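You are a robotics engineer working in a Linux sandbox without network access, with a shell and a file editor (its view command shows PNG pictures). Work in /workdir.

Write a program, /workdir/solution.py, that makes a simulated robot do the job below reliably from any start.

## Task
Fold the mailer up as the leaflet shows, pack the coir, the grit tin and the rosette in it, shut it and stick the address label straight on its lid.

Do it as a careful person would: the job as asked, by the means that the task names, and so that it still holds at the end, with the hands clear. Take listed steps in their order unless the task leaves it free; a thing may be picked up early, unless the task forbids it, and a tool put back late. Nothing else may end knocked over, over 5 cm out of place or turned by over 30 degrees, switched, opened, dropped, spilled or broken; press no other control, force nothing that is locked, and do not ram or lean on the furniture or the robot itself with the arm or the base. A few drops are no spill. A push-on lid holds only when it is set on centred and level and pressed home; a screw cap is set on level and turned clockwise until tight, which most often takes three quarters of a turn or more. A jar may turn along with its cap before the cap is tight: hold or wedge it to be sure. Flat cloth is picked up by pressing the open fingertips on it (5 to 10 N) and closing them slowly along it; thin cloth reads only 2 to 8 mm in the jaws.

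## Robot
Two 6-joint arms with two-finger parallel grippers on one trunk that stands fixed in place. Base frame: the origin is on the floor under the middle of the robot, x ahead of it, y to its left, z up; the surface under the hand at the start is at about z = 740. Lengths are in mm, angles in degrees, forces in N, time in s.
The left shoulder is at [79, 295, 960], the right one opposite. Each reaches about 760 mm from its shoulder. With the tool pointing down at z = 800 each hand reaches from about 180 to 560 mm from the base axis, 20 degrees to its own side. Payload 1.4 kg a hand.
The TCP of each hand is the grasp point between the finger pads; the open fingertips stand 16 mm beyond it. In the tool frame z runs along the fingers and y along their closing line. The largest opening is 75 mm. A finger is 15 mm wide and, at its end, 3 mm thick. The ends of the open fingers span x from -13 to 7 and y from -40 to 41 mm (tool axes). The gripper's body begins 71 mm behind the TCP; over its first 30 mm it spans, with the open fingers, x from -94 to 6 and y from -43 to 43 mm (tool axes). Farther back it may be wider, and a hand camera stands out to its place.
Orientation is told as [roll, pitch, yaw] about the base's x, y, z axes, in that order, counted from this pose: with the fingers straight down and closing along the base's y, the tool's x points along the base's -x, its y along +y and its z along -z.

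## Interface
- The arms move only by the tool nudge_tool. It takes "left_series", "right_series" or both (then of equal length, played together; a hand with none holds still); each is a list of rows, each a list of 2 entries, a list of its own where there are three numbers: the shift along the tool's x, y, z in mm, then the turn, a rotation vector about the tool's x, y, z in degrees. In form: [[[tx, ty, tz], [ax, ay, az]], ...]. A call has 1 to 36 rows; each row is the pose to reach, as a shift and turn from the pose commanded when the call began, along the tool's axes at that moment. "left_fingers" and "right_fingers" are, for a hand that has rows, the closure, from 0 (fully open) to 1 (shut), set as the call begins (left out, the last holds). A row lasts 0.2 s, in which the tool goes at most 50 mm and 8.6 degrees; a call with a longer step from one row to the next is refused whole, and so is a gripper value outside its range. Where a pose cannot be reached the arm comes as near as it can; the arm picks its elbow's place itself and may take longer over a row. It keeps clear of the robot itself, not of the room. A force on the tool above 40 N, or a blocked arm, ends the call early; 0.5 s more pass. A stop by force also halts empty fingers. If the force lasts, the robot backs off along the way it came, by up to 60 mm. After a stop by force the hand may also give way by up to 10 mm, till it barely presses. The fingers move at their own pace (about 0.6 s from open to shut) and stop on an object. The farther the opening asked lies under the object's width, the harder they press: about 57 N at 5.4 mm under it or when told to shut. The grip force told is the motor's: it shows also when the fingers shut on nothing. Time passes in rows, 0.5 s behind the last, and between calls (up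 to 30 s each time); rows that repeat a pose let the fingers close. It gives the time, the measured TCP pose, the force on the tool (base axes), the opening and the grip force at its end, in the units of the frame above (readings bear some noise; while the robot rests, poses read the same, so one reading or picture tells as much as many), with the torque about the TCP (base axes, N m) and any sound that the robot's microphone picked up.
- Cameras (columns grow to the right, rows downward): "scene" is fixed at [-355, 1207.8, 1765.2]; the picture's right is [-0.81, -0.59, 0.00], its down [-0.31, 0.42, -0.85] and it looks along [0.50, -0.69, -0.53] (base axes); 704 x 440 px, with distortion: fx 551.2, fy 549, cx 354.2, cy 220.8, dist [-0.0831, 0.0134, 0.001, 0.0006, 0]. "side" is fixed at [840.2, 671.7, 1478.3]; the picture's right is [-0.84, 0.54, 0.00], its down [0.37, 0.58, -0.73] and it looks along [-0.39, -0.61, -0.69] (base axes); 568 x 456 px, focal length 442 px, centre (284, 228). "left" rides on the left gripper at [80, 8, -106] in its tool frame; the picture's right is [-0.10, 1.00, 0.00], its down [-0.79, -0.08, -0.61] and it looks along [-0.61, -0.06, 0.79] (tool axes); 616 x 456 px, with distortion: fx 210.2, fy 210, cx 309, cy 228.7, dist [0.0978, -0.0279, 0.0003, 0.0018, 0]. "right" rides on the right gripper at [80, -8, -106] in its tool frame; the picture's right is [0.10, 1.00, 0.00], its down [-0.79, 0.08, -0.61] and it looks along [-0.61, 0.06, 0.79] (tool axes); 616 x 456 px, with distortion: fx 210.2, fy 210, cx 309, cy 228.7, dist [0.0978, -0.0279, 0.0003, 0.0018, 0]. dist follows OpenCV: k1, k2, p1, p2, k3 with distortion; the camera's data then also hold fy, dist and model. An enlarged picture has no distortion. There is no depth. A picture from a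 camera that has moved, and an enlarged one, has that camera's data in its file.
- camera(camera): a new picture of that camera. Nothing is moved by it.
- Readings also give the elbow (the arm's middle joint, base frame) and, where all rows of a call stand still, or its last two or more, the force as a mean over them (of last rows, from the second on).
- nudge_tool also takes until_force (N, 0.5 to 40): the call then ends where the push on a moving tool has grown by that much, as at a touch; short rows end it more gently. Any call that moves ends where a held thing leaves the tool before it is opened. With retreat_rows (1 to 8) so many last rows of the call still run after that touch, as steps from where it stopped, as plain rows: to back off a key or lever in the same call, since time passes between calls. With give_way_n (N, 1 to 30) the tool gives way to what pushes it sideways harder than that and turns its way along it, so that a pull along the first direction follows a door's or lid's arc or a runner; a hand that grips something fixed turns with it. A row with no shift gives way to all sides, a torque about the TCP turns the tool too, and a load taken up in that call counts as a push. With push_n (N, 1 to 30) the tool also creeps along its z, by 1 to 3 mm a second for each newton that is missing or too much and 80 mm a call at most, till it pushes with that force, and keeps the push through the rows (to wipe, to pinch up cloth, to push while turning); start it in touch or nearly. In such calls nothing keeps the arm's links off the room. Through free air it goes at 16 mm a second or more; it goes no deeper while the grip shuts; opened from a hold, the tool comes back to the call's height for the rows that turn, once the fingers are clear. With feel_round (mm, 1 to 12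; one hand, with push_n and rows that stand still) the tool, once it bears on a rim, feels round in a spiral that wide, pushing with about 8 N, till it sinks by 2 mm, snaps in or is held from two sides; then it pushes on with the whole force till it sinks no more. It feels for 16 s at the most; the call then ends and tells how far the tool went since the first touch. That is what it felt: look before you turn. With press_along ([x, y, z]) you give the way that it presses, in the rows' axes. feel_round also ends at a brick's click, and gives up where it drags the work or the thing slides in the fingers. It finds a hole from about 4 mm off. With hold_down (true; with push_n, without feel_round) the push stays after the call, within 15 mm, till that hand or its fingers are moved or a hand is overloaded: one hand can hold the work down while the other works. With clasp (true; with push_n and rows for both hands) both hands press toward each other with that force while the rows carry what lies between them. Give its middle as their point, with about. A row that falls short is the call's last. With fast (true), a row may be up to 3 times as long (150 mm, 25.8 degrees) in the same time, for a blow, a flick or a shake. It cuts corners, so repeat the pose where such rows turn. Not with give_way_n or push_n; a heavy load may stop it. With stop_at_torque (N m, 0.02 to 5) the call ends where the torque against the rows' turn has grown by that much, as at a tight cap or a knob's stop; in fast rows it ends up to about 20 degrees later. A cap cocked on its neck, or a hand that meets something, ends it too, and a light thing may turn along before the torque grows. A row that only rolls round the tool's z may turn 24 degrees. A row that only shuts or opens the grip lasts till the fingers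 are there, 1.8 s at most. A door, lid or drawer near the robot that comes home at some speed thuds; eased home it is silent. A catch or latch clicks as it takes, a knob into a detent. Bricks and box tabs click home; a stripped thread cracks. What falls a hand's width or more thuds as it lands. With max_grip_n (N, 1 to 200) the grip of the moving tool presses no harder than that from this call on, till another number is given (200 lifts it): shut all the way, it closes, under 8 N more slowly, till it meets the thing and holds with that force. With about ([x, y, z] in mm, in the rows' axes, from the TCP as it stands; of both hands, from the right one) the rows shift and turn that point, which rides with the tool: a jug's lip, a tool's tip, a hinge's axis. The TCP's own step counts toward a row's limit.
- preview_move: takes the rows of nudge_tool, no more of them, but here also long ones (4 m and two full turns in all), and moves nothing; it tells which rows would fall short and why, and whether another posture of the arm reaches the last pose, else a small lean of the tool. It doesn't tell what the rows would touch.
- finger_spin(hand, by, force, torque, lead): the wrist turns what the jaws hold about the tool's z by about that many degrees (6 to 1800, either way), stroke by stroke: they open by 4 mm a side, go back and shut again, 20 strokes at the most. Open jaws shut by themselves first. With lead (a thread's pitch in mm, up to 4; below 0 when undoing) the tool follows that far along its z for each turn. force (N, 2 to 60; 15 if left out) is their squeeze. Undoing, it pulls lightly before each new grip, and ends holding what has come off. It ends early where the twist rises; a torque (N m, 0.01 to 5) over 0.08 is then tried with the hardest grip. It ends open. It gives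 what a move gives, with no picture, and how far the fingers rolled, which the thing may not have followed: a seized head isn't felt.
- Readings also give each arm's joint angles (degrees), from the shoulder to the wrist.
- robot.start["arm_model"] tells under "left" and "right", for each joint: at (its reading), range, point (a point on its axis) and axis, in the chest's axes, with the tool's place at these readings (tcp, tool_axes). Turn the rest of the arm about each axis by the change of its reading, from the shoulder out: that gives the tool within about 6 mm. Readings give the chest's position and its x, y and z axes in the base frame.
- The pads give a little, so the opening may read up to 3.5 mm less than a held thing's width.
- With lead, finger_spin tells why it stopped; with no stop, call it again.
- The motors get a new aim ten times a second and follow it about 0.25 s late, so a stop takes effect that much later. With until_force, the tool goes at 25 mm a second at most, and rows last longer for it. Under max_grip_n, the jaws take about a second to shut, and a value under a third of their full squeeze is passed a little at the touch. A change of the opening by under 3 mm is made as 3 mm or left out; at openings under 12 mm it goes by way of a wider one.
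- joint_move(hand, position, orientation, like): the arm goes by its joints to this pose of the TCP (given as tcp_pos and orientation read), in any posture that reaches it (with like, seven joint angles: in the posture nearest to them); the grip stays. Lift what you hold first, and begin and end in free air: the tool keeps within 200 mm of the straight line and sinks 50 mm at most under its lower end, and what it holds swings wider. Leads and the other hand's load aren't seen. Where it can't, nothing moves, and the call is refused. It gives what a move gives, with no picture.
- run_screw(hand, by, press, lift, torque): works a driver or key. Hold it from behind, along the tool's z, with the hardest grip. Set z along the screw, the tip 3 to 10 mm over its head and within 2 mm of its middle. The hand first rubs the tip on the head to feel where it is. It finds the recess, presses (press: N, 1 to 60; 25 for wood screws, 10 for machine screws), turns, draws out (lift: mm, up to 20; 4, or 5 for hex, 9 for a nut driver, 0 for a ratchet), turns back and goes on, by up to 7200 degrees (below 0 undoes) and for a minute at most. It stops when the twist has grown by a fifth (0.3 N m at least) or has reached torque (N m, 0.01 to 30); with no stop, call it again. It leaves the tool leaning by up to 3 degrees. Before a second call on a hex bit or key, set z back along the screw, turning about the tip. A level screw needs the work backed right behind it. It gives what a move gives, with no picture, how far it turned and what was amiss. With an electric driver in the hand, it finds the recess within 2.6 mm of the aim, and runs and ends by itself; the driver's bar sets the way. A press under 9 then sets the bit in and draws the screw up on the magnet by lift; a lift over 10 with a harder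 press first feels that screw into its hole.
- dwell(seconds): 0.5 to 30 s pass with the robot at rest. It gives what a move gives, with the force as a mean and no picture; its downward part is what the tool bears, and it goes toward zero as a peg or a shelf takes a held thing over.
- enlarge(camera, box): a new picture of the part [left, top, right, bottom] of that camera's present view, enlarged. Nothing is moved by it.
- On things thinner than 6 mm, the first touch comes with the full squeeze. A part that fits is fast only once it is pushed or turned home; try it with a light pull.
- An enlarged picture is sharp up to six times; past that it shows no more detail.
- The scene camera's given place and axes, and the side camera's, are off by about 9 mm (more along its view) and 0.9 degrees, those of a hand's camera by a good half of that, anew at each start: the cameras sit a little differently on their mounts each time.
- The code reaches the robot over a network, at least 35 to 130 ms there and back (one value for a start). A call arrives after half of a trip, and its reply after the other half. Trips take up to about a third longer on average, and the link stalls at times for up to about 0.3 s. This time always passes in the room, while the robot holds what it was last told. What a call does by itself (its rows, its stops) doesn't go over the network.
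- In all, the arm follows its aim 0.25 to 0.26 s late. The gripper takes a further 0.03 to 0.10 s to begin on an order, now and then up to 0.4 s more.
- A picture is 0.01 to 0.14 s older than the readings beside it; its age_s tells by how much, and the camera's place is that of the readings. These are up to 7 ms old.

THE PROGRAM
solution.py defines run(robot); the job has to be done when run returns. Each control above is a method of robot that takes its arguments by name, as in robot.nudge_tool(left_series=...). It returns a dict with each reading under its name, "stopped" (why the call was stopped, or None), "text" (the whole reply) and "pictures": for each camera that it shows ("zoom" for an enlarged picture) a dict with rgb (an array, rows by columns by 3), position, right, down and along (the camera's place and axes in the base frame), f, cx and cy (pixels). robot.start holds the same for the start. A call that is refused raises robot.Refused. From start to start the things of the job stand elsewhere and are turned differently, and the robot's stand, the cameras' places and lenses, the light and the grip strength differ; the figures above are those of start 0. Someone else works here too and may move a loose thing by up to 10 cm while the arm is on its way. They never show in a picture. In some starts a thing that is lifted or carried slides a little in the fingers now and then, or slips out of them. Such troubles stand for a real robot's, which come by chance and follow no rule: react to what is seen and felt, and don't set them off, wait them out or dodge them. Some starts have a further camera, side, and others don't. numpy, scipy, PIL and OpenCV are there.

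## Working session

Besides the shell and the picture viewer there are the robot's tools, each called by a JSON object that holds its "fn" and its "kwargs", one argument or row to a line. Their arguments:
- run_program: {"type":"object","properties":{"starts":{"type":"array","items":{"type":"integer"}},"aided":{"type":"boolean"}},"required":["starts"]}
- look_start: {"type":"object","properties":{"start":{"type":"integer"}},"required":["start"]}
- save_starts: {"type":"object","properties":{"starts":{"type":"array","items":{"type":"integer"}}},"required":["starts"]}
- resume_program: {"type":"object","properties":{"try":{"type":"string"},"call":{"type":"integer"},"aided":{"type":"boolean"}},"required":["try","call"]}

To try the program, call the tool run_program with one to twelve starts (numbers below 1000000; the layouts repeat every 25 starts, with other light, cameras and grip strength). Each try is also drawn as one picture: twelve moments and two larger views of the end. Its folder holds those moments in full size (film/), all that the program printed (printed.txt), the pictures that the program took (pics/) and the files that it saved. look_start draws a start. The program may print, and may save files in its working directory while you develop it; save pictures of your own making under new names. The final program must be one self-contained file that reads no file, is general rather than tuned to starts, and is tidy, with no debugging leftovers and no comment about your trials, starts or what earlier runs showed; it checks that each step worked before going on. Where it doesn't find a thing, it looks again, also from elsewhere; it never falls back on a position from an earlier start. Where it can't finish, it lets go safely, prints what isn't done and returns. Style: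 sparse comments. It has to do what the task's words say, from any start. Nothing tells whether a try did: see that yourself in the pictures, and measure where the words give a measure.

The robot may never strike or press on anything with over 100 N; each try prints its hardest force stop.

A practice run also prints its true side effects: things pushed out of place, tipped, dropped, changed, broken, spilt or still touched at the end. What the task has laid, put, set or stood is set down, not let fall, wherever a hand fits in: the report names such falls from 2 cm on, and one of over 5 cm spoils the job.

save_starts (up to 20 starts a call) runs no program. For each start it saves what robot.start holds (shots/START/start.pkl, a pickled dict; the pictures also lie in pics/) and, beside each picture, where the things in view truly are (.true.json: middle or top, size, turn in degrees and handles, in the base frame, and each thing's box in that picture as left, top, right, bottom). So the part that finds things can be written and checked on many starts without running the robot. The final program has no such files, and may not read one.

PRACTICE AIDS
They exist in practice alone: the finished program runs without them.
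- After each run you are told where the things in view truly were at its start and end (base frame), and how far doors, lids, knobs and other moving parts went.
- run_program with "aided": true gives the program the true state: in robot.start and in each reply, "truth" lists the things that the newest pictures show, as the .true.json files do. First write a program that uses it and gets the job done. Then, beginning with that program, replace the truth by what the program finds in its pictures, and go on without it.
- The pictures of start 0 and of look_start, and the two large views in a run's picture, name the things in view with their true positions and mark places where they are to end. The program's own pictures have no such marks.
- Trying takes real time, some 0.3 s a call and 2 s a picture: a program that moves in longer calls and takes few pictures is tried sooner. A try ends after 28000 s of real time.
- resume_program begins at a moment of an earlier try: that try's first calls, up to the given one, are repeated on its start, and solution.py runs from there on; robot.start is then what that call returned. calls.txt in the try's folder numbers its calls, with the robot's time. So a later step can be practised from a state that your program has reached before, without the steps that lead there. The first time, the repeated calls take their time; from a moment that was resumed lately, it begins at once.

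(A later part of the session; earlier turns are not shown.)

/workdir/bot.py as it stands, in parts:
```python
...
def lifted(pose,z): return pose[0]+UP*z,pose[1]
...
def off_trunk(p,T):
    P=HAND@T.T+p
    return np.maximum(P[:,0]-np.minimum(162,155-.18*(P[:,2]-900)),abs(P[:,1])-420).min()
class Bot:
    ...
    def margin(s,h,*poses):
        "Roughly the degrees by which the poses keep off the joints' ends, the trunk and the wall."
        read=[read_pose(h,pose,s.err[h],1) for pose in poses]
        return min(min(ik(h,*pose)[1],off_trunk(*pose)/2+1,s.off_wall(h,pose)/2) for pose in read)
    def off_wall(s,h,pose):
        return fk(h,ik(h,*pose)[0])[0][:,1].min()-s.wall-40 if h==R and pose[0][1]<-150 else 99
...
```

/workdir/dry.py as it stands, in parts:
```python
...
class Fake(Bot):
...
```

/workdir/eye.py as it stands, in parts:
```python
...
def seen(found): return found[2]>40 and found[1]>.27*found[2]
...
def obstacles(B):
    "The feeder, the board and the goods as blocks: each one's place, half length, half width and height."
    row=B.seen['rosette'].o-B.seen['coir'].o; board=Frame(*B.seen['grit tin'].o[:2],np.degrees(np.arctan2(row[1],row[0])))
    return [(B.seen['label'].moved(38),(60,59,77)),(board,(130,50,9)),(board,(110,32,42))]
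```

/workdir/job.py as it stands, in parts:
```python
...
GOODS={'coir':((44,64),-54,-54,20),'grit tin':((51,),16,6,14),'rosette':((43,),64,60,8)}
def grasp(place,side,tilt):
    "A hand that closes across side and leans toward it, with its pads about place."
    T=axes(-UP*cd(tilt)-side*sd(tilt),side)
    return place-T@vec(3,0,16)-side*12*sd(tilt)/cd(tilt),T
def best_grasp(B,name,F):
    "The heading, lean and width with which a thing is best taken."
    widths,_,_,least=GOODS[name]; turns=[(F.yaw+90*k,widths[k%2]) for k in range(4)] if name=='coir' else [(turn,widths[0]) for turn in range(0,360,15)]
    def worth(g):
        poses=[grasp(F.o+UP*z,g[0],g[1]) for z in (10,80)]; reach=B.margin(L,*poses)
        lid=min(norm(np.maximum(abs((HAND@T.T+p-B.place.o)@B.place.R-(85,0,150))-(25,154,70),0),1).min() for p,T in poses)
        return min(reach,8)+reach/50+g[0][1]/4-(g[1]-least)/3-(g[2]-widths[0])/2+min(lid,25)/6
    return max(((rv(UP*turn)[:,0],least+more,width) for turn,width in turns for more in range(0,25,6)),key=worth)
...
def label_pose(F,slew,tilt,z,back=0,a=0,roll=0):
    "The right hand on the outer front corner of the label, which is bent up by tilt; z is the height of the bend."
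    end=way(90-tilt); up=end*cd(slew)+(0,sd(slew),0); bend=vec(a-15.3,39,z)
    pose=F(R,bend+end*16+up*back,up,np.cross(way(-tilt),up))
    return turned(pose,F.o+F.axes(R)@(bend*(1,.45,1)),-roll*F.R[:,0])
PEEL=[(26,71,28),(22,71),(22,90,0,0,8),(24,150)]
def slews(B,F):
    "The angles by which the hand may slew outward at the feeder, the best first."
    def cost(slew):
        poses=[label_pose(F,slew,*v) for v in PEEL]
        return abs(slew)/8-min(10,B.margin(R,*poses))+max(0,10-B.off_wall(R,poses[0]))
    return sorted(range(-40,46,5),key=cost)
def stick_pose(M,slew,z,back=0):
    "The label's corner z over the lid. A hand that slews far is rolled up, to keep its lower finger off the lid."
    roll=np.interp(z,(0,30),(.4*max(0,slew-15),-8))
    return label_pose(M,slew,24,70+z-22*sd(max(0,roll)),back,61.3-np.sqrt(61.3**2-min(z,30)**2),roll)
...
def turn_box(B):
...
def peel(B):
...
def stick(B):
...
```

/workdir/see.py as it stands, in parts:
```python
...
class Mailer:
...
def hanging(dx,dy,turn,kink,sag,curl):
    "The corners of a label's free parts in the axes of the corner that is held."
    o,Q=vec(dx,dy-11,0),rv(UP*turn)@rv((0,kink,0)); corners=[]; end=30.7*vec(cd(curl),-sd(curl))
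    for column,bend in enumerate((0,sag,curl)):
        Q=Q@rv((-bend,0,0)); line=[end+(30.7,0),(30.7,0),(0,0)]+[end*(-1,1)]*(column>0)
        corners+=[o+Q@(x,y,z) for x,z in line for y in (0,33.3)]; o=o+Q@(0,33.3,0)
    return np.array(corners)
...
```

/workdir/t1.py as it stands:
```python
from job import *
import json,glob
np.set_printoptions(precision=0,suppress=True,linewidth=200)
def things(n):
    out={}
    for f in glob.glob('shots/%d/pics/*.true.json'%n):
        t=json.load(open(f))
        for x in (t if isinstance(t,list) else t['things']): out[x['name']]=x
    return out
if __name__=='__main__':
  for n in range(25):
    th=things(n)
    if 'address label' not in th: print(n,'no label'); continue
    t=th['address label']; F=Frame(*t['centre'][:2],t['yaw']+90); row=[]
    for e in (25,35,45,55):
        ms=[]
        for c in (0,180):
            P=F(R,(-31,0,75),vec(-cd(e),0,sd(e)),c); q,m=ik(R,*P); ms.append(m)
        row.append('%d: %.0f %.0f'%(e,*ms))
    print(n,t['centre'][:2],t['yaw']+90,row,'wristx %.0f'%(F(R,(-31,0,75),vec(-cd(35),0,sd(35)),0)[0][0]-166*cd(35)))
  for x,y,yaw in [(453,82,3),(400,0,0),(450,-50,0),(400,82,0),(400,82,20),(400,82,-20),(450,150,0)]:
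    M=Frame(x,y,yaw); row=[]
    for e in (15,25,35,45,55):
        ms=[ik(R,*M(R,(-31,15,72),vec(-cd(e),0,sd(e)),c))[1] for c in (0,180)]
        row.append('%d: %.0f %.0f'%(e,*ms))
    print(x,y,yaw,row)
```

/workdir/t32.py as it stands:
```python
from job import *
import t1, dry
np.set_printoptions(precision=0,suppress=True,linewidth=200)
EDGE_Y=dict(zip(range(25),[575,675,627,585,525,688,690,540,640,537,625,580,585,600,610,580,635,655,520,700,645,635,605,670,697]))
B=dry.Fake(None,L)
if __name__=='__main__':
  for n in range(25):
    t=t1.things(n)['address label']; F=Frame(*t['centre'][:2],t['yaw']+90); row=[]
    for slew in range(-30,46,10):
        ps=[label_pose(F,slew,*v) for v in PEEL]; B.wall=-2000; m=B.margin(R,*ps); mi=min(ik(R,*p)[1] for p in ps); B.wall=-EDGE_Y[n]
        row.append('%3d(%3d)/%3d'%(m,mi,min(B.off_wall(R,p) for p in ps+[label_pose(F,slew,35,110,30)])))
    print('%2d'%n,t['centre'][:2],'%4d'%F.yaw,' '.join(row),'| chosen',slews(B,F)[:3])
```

```bash
cd /workdir && cat > t52.py <<'E'
from dry import *
import t1
for n in range(25):
    th=t1.things(n); B=Fake(Mailer((404,10,740),np.eye(3)),L,th); out=''
    for name in GOODS:
        F=B.seen[name]; side,tilt,w=best_grasp(B,name,F); poses=[grasp(F.o+UP*z,side,tilt) for z in (10,80)]
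        out+=' | %s %.0f,%.0f y%.0f: s%.0f t%d w%d m%.0f tr%.0f cam%.0f'%(name[:4],*F.o[:2],F.yaw,np.degrees(np.arctan2(side[1],side[0])),tilt,w,B.margin(L,*poses),off_trunk(*poses[0]),np.degrees(np.arctan2(poses[0][1][1,0],poses[0][1][0,0])))
    print(n,out)
E
python3 t52.py; W=170 ./sg 180_start60 pack | sed -n 1,60p | grep -n "LOOK\|stay"
```

```text
0  | coir 541,293 y160: s160 t20 w44 m38 tr244 cam160 | grit 570,373 y160: s150 t14 w51 m8 tr288 cam150 | rose 600,451 y160: s180 t26 w43 m12 tr295 cam180
1  | coir 345,336 y78: s-102 t20 w44 m42 tr132 cam-102 | grit 428,317 y78: s135 t14 w51 m49 tr162 cam135 | rose 509,298 y78: s120 t8 w43 m30 tr271 cam120
2  | coir 327,424 y38: s-142 t20 w44 m23 tr44 cam-142 | grit 380,358 y38: s135 t14 w51 m50 tr114 cam135 | rose 431,291 y38: s120 t8 w43 m42 tr193 cam120
3  | coir 546,377 y-99: s-99 t20 w44 m20 tr337 cam-99 | grit 462,390 y-99: s150 t14 w51 m45 tr180 cam150 | rose 380,404 y-99: s120 t8 w43 m43 tr142 cam120
4  | coir 260,475 y78: s-102 t20 w44 m25 tr47 cam-102 | grit 343,457 y78: s135 t14 w51 m45 tr94 cam135 | rose 424,438 y78: s120 t8 w43 m37 tr186 cam120
5  | coir 320,235 y-179: s-179 t20 w44 m13 tr23 cam-179 | grit 318,320 y-179: s105 t14 w51 m37 tr102 cam105 | rose 318,403 y-179: s120 t8 w43 m41 tr80 cam120
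6  | coir 531,401 y-29: s151 t20 w44 m34 tr240 cam151 | grit 490,326 y-29: s150 t14 w51 m44 tr208 cam150 | rose 449,254 y-29: s165 t8 w43 m42 tr173 cam165
7  | coir 435,462 y-81: s-81 t20 w44 m39 tr220 cam-81 | grit 351,448 y-81: s135 t14 w51 m47 tr95 cam135 | rose 268,436 y-81: s120 t8 w43 m30 tr62 cam120
8  | coir 586,349 y-100: s-100 t32 w44 m7 tr374 cam-100 | grit 502,363 y-100: s150 t14 w51 m41 tr220 cam150 | rose 420,379 y-100: s120 t8 w43 m41 tr182 cam120
9  | coir 228,423 y115: s115 t20 w44 m8 tr15 cam115 | grit 305,459 y115: s135 t14 w51 m41 tr86 cam135 | rose 381,493 y115: s135 t8 w43 m40 tr134 cam135
10  | coir 519,324 y-105: s-105 t20 w44 m33 tr300 cam-105 | grit 437,347 y-105: s150 t14 w51 m50 tr155 cam150 | rose 357,370 y-105: s120 t8 w43 m46 tr119 cam120
11  | coir 444,429 y-90: s-90 t20 w44 m41 tr240 cam-90 | grit 359,429 y-90: s135 t14 w51 m47 tr93 cam135 | rose 275,430 y-90: s120 t8 w43 m32 tr68 cam120
12  | coir 550,373 y-93: s87 t20 w44 m8 tr342 cam87 | grit 465,378 y-93: s150 t14 w51 m45 tr183 cam150 | rose 382,385 y-93: s120 t8 w43 m44 tr144 cam120
13  | coir 368,440 y103: s103 t20 w44 m13 tr153 cam103 | grit 451,459 y103: s150 t14 w51 m42 tr169 cam150 | rose 533,477 y103: s90 t8 w43 m10 tr329 cam90
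14  | coir 369,458 y97: s-83 t20 w44 m47 tr156 cam-83 | grit 453,468 y97: s165 t14 w51 m44 tr164 cam165 | rose 536,477 y97: s90 t8 w43 m9 tr332 cam90
15  | coir 482,425 y-83: s97 t20 w44 m16 tr274 cam97 | grit 398,415 y-83: s150 t14 w51 m50 tr116 cam150 | rose 315,407 y-83: s120 t8 w43 m40 tr77 cam120
16  | coir 275,333 y115: s115 t20 w44 m19 tr35 cam115 | grit 351,370 y115: s120 t14 w51 m46 tr107 cam120 | rose 427,404 y115: s120 t8 w43 m39 tr189 cam120
17  | coir 224,290 y103: s103 t20 w44 m6 tr9 cam103 | grit 307,309 y103: s105 t14 w51 m34 tr91 cam105 | rose 388,325 y103: s120 t8 w43 m45 tr150 cam120
18  | coir 231,365 y97: s97 t20 w44 m9 tr23 cam97 | grit 315,376 y97: s120 t14 w51 m36 tr71 cam120 | rose 398,384 y97: s120 t8 w43 m43 tr160 cam120
19  | coir 369,307 y98: s98 t20 w44 m32 tr161 cam98 | grit 453,318 y98: s150 t14 w51 m49 tr171 cam150 | rose 536,328 y98: s90 t8 w43 m21 tr332 cam90
20  | coir 516,445 y-12: s168 t20 w44 m38 tr217 cam168 | grit 498,362 y-12: s150 t14 w51 m41 tr216 cam150 | rose 479,280 y-12: s150 t8 w43 m38 tr209 cam150
21  | coir 463,429 y-41: s139 t20 w44 m45 tr184 cam139 | grit 407,365 y-41: s135 t14 w51 m49 tr141 cam135 | rose 351,303 y-41: s105 t8 w43 m47 tr138 cam105
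22  | coir 506,367 y-89: s91 t20 w44 m18 tr301 cam91 | grit 421,365 y-89: s135 t14 w51 m47 tr155 cam135 | rose 337,365 y-89: s120 t8 w43 m45 tr99 cam120
23  | coir 313,474 y58: s-122 t20 w44 m31 tr60 cam-122 | grit 385,429 y58: s150 t14 w51 m50 tr103 cam150 | rose 455,385 y58: s120 t8 w43 m36 tr217 cam120
24  | coir 708,210 y-103: s167 t44 w64 m4 tr389 cam167 | grit 625,229 y-103: s165 t26 w51 m9 tr319 cam165 | rose 544,249 y-103: s120 t8 w43 m14 tr306 cam120
18:309 put:356 LOOK L q0.35 err 0 -2 r-0.2 t0 Rbe=80/90
43:334 put:356 LOOK L q0.27 err 2 -5 r1.2 t0 Ltop=88/81 Linn=92/98
45:336 put:356 LOOK L q0.15 err 1 36 r4.8 t0 Ltop=88/81 Linn=92/98
47:338 put:356 LOOK L q0.29 err 2 -3 r1.9 t0 Ltop=88/81 Linn=92/98
50:341 put:356 LOOK L q0.22 err 1 52 r-0.3 t0 Ltop=87/81 Linn=92/98
51:the mailer does not stay put
57:347 unpacked:365 LOOK L q0.48 err 2 -1 r0.2 t0 Ltop=88/81 Linn=92/98
```

```bash
cd /workdir && W=190 ./sg 180_start61 peel press | cut -c1-190 | sed -n 1,45p; cat t50.py | head -30
```

```text
== peel /561 t=980
562 peel:515 trav R -80 380 132 F 0 -1 4 w36 lab 1 0 75 r-1 t0 [814.0, 816.0]
563 peel:515 trav R -82 378 88 F 0 -3 4 w36 !! the right forearm leant on something, up to 5 N
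564 peel:515 sett R -78 377 87 F -2 -4 3 w36 !! the right forearm leant on something, up to 5 N
565 peel:515 sett R -77 377 86 F -1 -1 1 w36
566 peel:515 go R -58 360 75 F -1 0 2 w36
567 peel:515 sett R -59 357 74 F 1 4 -4 w36
568 peel:515 sett R -59 357 76 F 0 4 -4 w36
569 peel:516 go R -58 358 80 F 0 1 -4 w14 lab 1 0 77 r-1 t0 [814.0, 821.0]
570 peel:516 jaws R -58 358 80 F -1 -3 0 w0.1 lab 1 0 81 r-1 t0 [814.0, 828.0]
571 peel:518 go R -57 358 83 F 1 3 -6 w0.1 lab 1 0 82 r-1 t3 [814.0, 831.0]
572 peel:518 go R -58 356 91 F 1 3 -4 w0.1 lab 1 0 87 r-1 t18 [814.0, 839.0]
573 peel:520 go R -56 358 102 F 0 -1 0 w0.1 lab 1 0 93 r-0 t21 [815.0, 850.0]
574 peel:520 go R -56 357 108 F 1 3 -4 w0.1 lab 0 0 95 r1 t26 [815.0, 856.0]
575 peel:521 go R -55 356 158 F -1 2 -4 w0.1 lab -3 -1 139 r5 t38 [847.0, 911.0]
== stick /575 t=1000
576 approach:72 trav L -57 217 171 F -2 0 1 w0
577 stick:531 LOOK L q0.45 err 2 0 r-0.2 t0 lid=89/79 tuck=86/99
578 offer:532 trav R -31 114 150 F -1 1 4 w0.1 x=407 y=104 yaw=7
579 offer:532 go R -31 116 130 F -2 1 5 w0
580 offer:532 sett R -36 114 135 F 2 0 -5 w0.1
581 offer:532 sett R -37 116 136 F 3 -1 -6 w0.1
582 stick:533 trav L 53 18 173 F -10 4 -2 w0 lab -41 -105 106 r87 t87 [793.0, 899.0]
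slip costs [np.float64(59.97778275891211)]
slip None
584 stick:536 trav L -41 144 169 F 5 -1 1 w0 R -36 115 181 F 1 -1 -6 w0.1 lab -12 -75 167 r-2 t39 [876.0, 938.0]
585 stick:536 trav R -121 382 192 F -5 -1 -2 w0.1 lab -127 -380 144 r91 t87 [816.0, 952.0]
586 stick:536 trav R -126 386 186 F 3 -1 3 w0.1 lab -133 -383 138 r91 t89 [810.0, 946.0]
588 offer:532 trav R -40 121 148 F 1 1 2 w0.1 y=109
589 offer:532 go R -42 121 132 F 0 2 5 w0.1
590 offer:532 sett R -38 118 137 F -1 2 -6 w0.1
591 offer:532 sett R -37 117 137 F -2 2 4 w0.1
592 stick:538 trav L 53 15 174 F -9 4 -2 w0 lab -16 -108 107 r23 t63 [807.0, 888.0]
593 stick:540 go R -38 118 126 F 0 1 6 w0.1 lab -14 -108 102 r10 t52 [806.0, 877.0]
594 stick:540 sett R -38 118 127 F 0 1 -1 w0.1 lab -14 -108 102 r11 t53 [806.0, 877.0]
595 stick:540 go R -45 114 88 F -1 2 -4 w0.1 lid=84 tuck=95 yaw=9 lab -40 -96 113 r18 t78 [820.0, 885.0]
596 stick:541 trav L 15 -82 116 F 2 -2 1 w0 lab -40 -96 112 r18 t78 [820.0, 885.0]
597 dab:528 go L 11 -78 78 F -1 1 4 w0 lid=88 tuck=92 lab -41 -96 107 r17 t82 [814.0, 881.0]
598 dab:528 feel L 11 -78 73 F 2 0 11 w0 lid=91 tuck=88 lab -31 -89 104 r6 t91 [810.0, 879.0]
599 dab:528 feel L 10 -79 73 F 3 -2 14 w0 lab -30 -87 104 r5 t92 [810.0, 879.0]
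600 dab:528 shif L 16 -83 92 F 1 0 -2 w0 lab -30 -84 104 r4 t95 [810.0, 879.0]
601 dab:528 go L 12 -118 86 F 1 1 2 w0
602 dab:528 feel L 12 -120 61 F 0 1 3 w0
603 dab:528 feel L 13 -123 51 F -1 0 5 w0
604 dab:528 feel L 14 -125 43 F -1 0 5 w0 lab -28 -83 105 r4 t95 [810.0, 879.0]
from job import *
import dry
B=dry.Fake(None,L); B.wall=-600
for slew,yaw in ((0,16),(15,8),(35,0),(45,0)):
    print('slew',slew,'yaw',yaw)
    for x in (320,350,380,410,440,470,500):
        print(x,' '.join('%4d/%-4d'%(B.margin(R,*[stick_pose(Frame(x,y,yaw),slew,*v) for v in ((70,),(2,),(2,40))]),B.margin(L,press_pose(Frame(x,y,yaw),32,-33,10),watch_pose(Frame(x,y,yaw)))) for y in (-100,-50,0,50,100,150)))
```

```bash
cd /workdir && cat > t53.py <<'E'
from dry import *
import t1
from t32 import EDGE_Y
real=job.spot; job.print=lambda *a:None
def low(pose,slew):
    p,T=pose; p0,T0=label_pose(ROOM,slew,0,0); Q=T@T0.T; bend=p+Q@(ROOM.o+(-15.3,-39,0)-p0)
    X=hanging(0,0,0,13,9,2)@Q.T+bend
    return X
for n in (map(int,sys.argv[1:]) if sys.argv[1:] else range(25)):
    th=t1.things(n); B=Fake(Mailer((404,14,740),np.eye(3),dict(front=90,back=90,lid=90,tuck=90,**{h+' '+k:90 for h in SG for k in ('outer','top','inner','front ear','back ear','wing')})),L,th); B.things=obstacles(B); B.wall=-EDGE_Y[n]
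    turn_box(B); peel(B); k=len(B.rows); stick(B); M=B.place
    rows=[r for r in B.rows[k:] if r[1]==R and r[0].startswith('offer')]
    print(n,'slew',B.slew,'M',M.o[:2],M.yaw,'F',B.seen['label'].o[:2],'%.0f'%B.seen['label'].yaw,' '.join('%.0f'%(low(r[2],B.slew)[:,2].min()-740) for r in rows[::2]),'| margin up',[round(B.margin(R,lifted(label_pose(B.seen['label'],B.slew,*PEEL[3]),z),lifted(stick_pose(M,B.slew,80),z))) for z in (0,30,60)])
E
python3 t53.py; grep -n "turn_box\|choose_slew\|wall" runs/180_start61/log.txt | tail; sed -n '/== turn_box/,/== peel/p' runs/180_start61/log.txt | grep -v "drag:\|sett" | cut -c1-170 | tail -12
```

```text
0 slew -10 M [425.   0.] 24.000000000000004 F [ 496. -267.] -18 103 105 106 107 108 109 108 108 108 90 | margin up [14, 14, 14]
1 slew 0 M [410.   0.] 28.0 F [ 383. -396.] 31 101 97 93 90 88 85 84 86 87 92 100 106 108 90 | margin up [20, 20, 20]
2 slew 10 M [410.  10.] 20.0 F [ 353. -352.] -6 100 93 89 88 87 91 95 100 104 107 108 90 | margin up [0, 0, 0]
3 slew 0 M [410.   0.] 28.0 F [ 417. -331.] 20 102 101 99 99 99 100 101 103 106 107 108 90 | margin up [20, 20, 20]
4 slew 0 M [410.   0.] 28.0 F [ 394. -254.] 29 102 100 100 99 100 102 106 107 108 90 | margin up [20, 20, 20]
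5 slew 20 M [425.  20.] 8.0 F [ 375. -444.] -29 101 97 92 90 89 88 90 93 97 101 104 107 108 108 90 | margin up [11, 11, 11]
6 slew 30 M [425.  10.] -0.0 F [ 437. -374.] -22 102 100 99 99 99 100 102 104 107 108 108 90 | margin up [9, 9, 9]
7 slew 45 M [410. 110.] 4.0 F [ 455. -295.] -18 102 100 98 98 98 99 101 103 107 108 108 90 | margin up [8, 8, 8]
8 slew 5 M [410.   0.] 24.000000000000004 F [ 476. -360.] -5 103 104 104 105 106 107 108 108 108 108 108 90 | margin up [19, 19, 19]
9 slew 20 M [425.  20.] 8.0 F [ 387. -243.] 14 100 95 92 91 92 95 101 107 108 90 | margin up [11, 11, 11]
10 slew 5 M [410.   0.] 24.000000000000004 F [ 379. -363.] 8 102 99 97 96 96 96 98 100 105 107 108 90 | margin up [19, 19, 19]
11 slew 30 M [425.  10.] -0.0 F [ 365. -290.] 11 96 84 76 70 70 75 86 103 108 90 | margin up [9, 9, 9]
12 slew 0 M [410.   0.] 28.0 F [ 439. -302.] 23 102 101 101 101 102 103 106 107 108 90 | margin up [20, 20, 20]
13 slew 0 M [410.   0.] 28.0 F [ 503. -289.] 11 103 104 105 106 107 108 108 108 108 90 | margin up [20, 20, 20]
14 slew 0 M [410.   0.] 28.0 F [ 467. -310.] 10 103 103 104 105 106 108 108 108 108 90 | margin up [20, 20, 20]
15 slew 30 M [425.  10.] -0.0 F [ 375. -320.] -10 100 95 90 89 88 89 92 95 102 107 108 90 | margin up [8, 9, 9]
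16 slew 0 M [410.   0.] 28.0 F [ 423. -392.] 21 102 99 97 96 95 95 97 99 104 107 108 90 | margin up [20, 20, 20]
17 slew 45 M [410. 110.] 4.0 F [ 401. -362.] -29 102 99 96 94 94 94 94 97 99 102 106 108 108 90 | margin up [8, 8, 8]
18 slew -10 M [425.   0.] 24.000000000000004 F [ 375. -330.] 26 102 101 99 98 98 98 99 101 104 107 108 90 | margin up [8, 8, 8]
19 slew 45 M [410. 110.] 4.0 F [ 445. -405.] -36 102 101 100 99 100 100 101 102 104 106 108 108 108 90 | margin up [8, 8, 8]
20 slew -5 M [410.   0.] 32.0 F [ 507. -331.] -28 103 104 105 106 107 108 108 108 108 90 | margin up [15, 15, 15]
21 slew 5 M [410.   0.] 24.000000000000004 F [ 378. -398.] -3 102 101 99 99 99 100 102 103 106 107 108 90 | margin up [17, 19, 19]
22 slew 40 M [410.  80.] 4.0 F [ 390. -333.] -22 101 97 94 93 93 94 96 99 104 108 108 90 | margin up [9, 9, 9]
23 slew 25 M [425.  20.] 4.0 F [ 451. -321.] -10 102 101 99 99 99 100 102 104 107 108 108 90 | margin up [10, 10, 10]
24 slew 0 M [410.   0.] 28.0 F [ 450. -422.] 6 103 102 101 101 101 102 102 103 105 106 107 108 108 90 | margin up [20, 20, 20]
539:== turn_box /530 t=950
544:35 [35, 30, 15, 25] wall -585 [ 372.4 -286.1  740. ] 12.253071104520572
566:35 [35, 30, 15, 25] wall -585 [ 373.  -286.4  740. ] 12.148699718549054
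533 close_in:98 trav R -60 309 169 F 4 0 1 w0
534 SPY label err [-1.8  0.5] r0.3 [365.0, -290.0, 815.0] 0
35 [35, 30, 15, 25] wall -585 [ 372.4 -286.1  740. ] 12.253071104520572
[410.  30. 740.] 4 -19.2
[404.8  24.6 740. ] 0.31750159761209734 -25.04626101574614
553 park:5 go L -65 216 172 F -3 1 -1 w0 R -41 216 172 F -6 0 -1 w0
554 park:6 trav L -102 273 177 F 0 1 -4 w0 R -110 320 180 F 5 0 1 w0
555 park:6 trav L -103 275 176 F 3 -1 1 w0 R -114 326 176 F 3 -1 2 w0
556 close_in:98 trav R -76 324 165 F 6 0 2 w0
557 SPY label err [-1.2  0.3] r0.2 [365.0, -290.0, 815.0] 0
35 [35, 30, 15, 25] wall -585 [ 373.  -286.4  740. ] 12.148699718549054
== peel /561 t=980
```

```bash
cd /workdir && cat t32.py | head -30; cat > t54.py <<'E'
from dry import *
import t1
from t32 import EDGE_Y
for n in (2,10,11,12,18,21,5,15):
    th=t1.things(n); B=Fake(None,L,th); B.wall=-EDGE_Y[n]; F=B.seen['label']; out=''
    for slew in range(-40,46,5):
        poses=[label_pose(F,slew,*v) for v in PEEL]; w=B.off_wall(R,poses[0]); keep=B.wall; B.wall=-900; m=B.margin(R,*poses); B.wall=keep
        out+=' %d:%.0f/%.0f'%(slew,m,w)
    print(n,B.wall,slews(B,F)[:3],out)
E
python3 t54.py; grep -l "leant" runs/1[78]*/log.txt | while read f; do echo $f; grep leant $f | cut -c1-140 | head -3; done
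```

```text
from job import *
import t1, dry
np.set_printoptions(precision=0,suppress=True,linewidth=200)
EDGE_Y=dict(zip(range(25),[575,675,627,585,525,688,690,540,640,537,625,580,585,600,610,580,635,655,520,700,645,635,605,670,697]))
B=dry.Fake(None,L)
if __name__=='__main__':
  for n in range(25):
    t=t1.things(n)['address label']; F=Frame(*t['centre'][:2],t['yaw']+90); row=[]
    for slew in range(-30,46,10):
        ps=[label_pose(F,slew,*v) for v in PEEL]; B.wall=-2000; m=B.margin(R,*ps); mi=min(ik(R,*p)[1] for p in ps); B.wall=-EDGE_Y[n]
        row.append('%3d(%3d)/%3d'%(m,mi,min(B.off_wall(R,p) for p in ps+[label_pose(F,slew,35,110,30)])))
    print('%2d'%n,t['centre'][:2],'%4d'%F.yaw,' '.join(row),'| chosen',slews(B,F)[:3])
2 -627 [10, 15, 20]  -40:-62/230 -35:-80/227 -30:-134/224 -25:-124/221 -20:-124/211 -15:-119/148 -10:-59/81 -5:-36/143 0:-23/171 5:-14/156 10:-6/138 15:-5/120 20:-8/103 25:-10/86 30:-11/67 35:-11/39 40:-9/14 45:-5/-8
10 -625 [5, 0, 10]  -40:-61/202 -35:-56/179 -30:-48/158 -25:-37/159 -20:-24/174 -15:-14/158 -10:-7/143 -5:1/126 0:8/108 5:9/91 10:8/74 15:7/58 20:6/43 25:6/21 30:7/-3 35:13/-25 40:15/-43 45:6/-58
11 -580 [30, 15, 10]  -40:-71/227 -35:-91/224 -30:-106/220 -25:-103/176 -20:-80/121 -15:-49/108 -10:-31/135 -5:-20/143 0:-12/126 5:-6/109 10:-1/93 15:0/77 20:0/63 25:1/49 30:2/28 35:4/7 40:7/-11 45:10/-26
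12 -585 [0, -5, 5]  -40:-28/209 -35:-23/195 -30:-17/179 -25:-10/164 -20:-2/148 -15:6/130 -10:15/113 -5:19/96 0:24/80 5:28/65 10:27/51 15:23/38 20:20/26 25:18/16 30:17/-3 35:16/-19 40:13/-33 45:-1/-42
18 -520 [-10, -15, -20]  -40:-56/52 -35:-44/52 -30:-30/67 -25:-16/62 -20:-4/45 -15:4/27 -10:10/10 -5:9/-6 0:9/-21 5:10/-36 10:11/-49 15:12/-70 20:15/-90 25:17/-108 30:17/-123 35:6/-135 40:-4/-143 45:-13/-149
21 -635 [5, 10, 15]  -40:-53/189 -35:-52/186 -30:-48/177 -25:-40/164 -20:-29/169 -15:-19/170 -10:-11/154 -5:-4/138 0:4/123 5:11/106 10:9/88 15:6/71 20:4/54 25:3/38 30:3/14 35:8/-13 40:11/-37 45:15/-57
5 -688 [20, 25, 30]  -40:-5/223 -35:-11/222 -30:-21/220 -25:-30/217 -20:-35/215 -15:-37/212 -10:-36/209 -5:-32/206 0:-25/203 5:-17/199 10:-9/191 15:-1/175 20:8/160 25:8/145 30:5/128 35:2/110 40:-1/93 45:1/75
15 -580 [30, 25, 35]  -40:-26/219 -35:-25/217 -30:-33/214 -25:-51/210 -20:-75/207 -15:-109/204 -10:-108/165 -5:-82/106 0:-49/87 5:-36/108 10:-24/129 15:-15/120 20:-10/103 25:-1/86 30:-0/70 35:-1/55 40:-2/40 45:-2/15
runs/170_start8/log.txt
183 fold_ear:153 go R -56 71 34 F 8 4 2 w0 Rfe=172 x=395 y=61 yaw=0 !! the right forearm leant on something, up to 10 N
184 fold_ear:154 go R -19 105 98 F -1 -1 -4 w0 Rfe=90 !! the right forearm leant on something, up to 5 N
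runs/176_start35/log.txt
534 peel:459 sett R -78 416 88 F -1 -3 4 w35.9 !! the right forearm leant on something, up to 6 N
535 peel:459 sett R -78 415 88 F -1 1 1 w35.9 !! the right forearm leant on something, up to 5 N
runs/179_start52/log.txt
526 peel:490 trav R -139 530 136 F 9 -7 2 w36 lab 0 2 75 r-2 t0 [814.0, 816.0] !! the right forearm leant on something, up to 27 N !! stoppe
529 release:534 go L -101 173 196 F 0 1 -3 w0 !! the right forearm leant on something, up to 14 N
531 release:534 go R -160 527 161 F 19 -16 5 w63.9 !! the right forearm leant on something, up to 39 N !! hardest press of base, trunk or ar
runs/179_start57/log.txt
497 fold_tuck:438 go R 32 42 213 F 3 -4 -5 w2.1 lid=5 tuck=38 x=415 y=14 tilt=2 !! the left forearm leant on something, up to 6 N
runs/179_start62/log.txt
609 peel:490 trav R -105 375 145 F -1 -11 0 w35.9 lab 0 -2 74 r-1 t0 [814.0, 816.0] !! the right forearm leant on something, up to 30 N !! s
610 peel:490 trav R -106 373 143 F -3 -5 -1 w35.9 !! the right forearm leant on something, up to 30 N !! stopped in row 3 (right hand): the 
615 release:534 go R -121 363 166 F 4 -3 1 w64 !! the right forearm leant on something, up to 27 N !! stopped in row 5 (right hand): the arm
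runs/179_start72/log.txt
495 fold_tuck:438 go R 28 35 213 F 2 -1 -1 w2.2 front=87 lid=13 tuck=36 x=425 y=-2 tilt=3 !! the left forearm leant on something, up to 11 N
496 fold_tuck:439 jaws R 29 33 213 F 1 -1 -4 w30.2 front=89 lid=2 tuck=42 x=418 y=4 tilt=1 !! the left forearm leant on something, up to 9 N
runs/180_start61/log.txt
563 peel:515 trav R -82 378 88 F 0 -3 4 w36 !! the right forearm leant on something, up to 5 N
564 peel:515 sett R -78 377 87 F -2 -4 3 w36 !! the right forearm leant on something, up to 5 N
```

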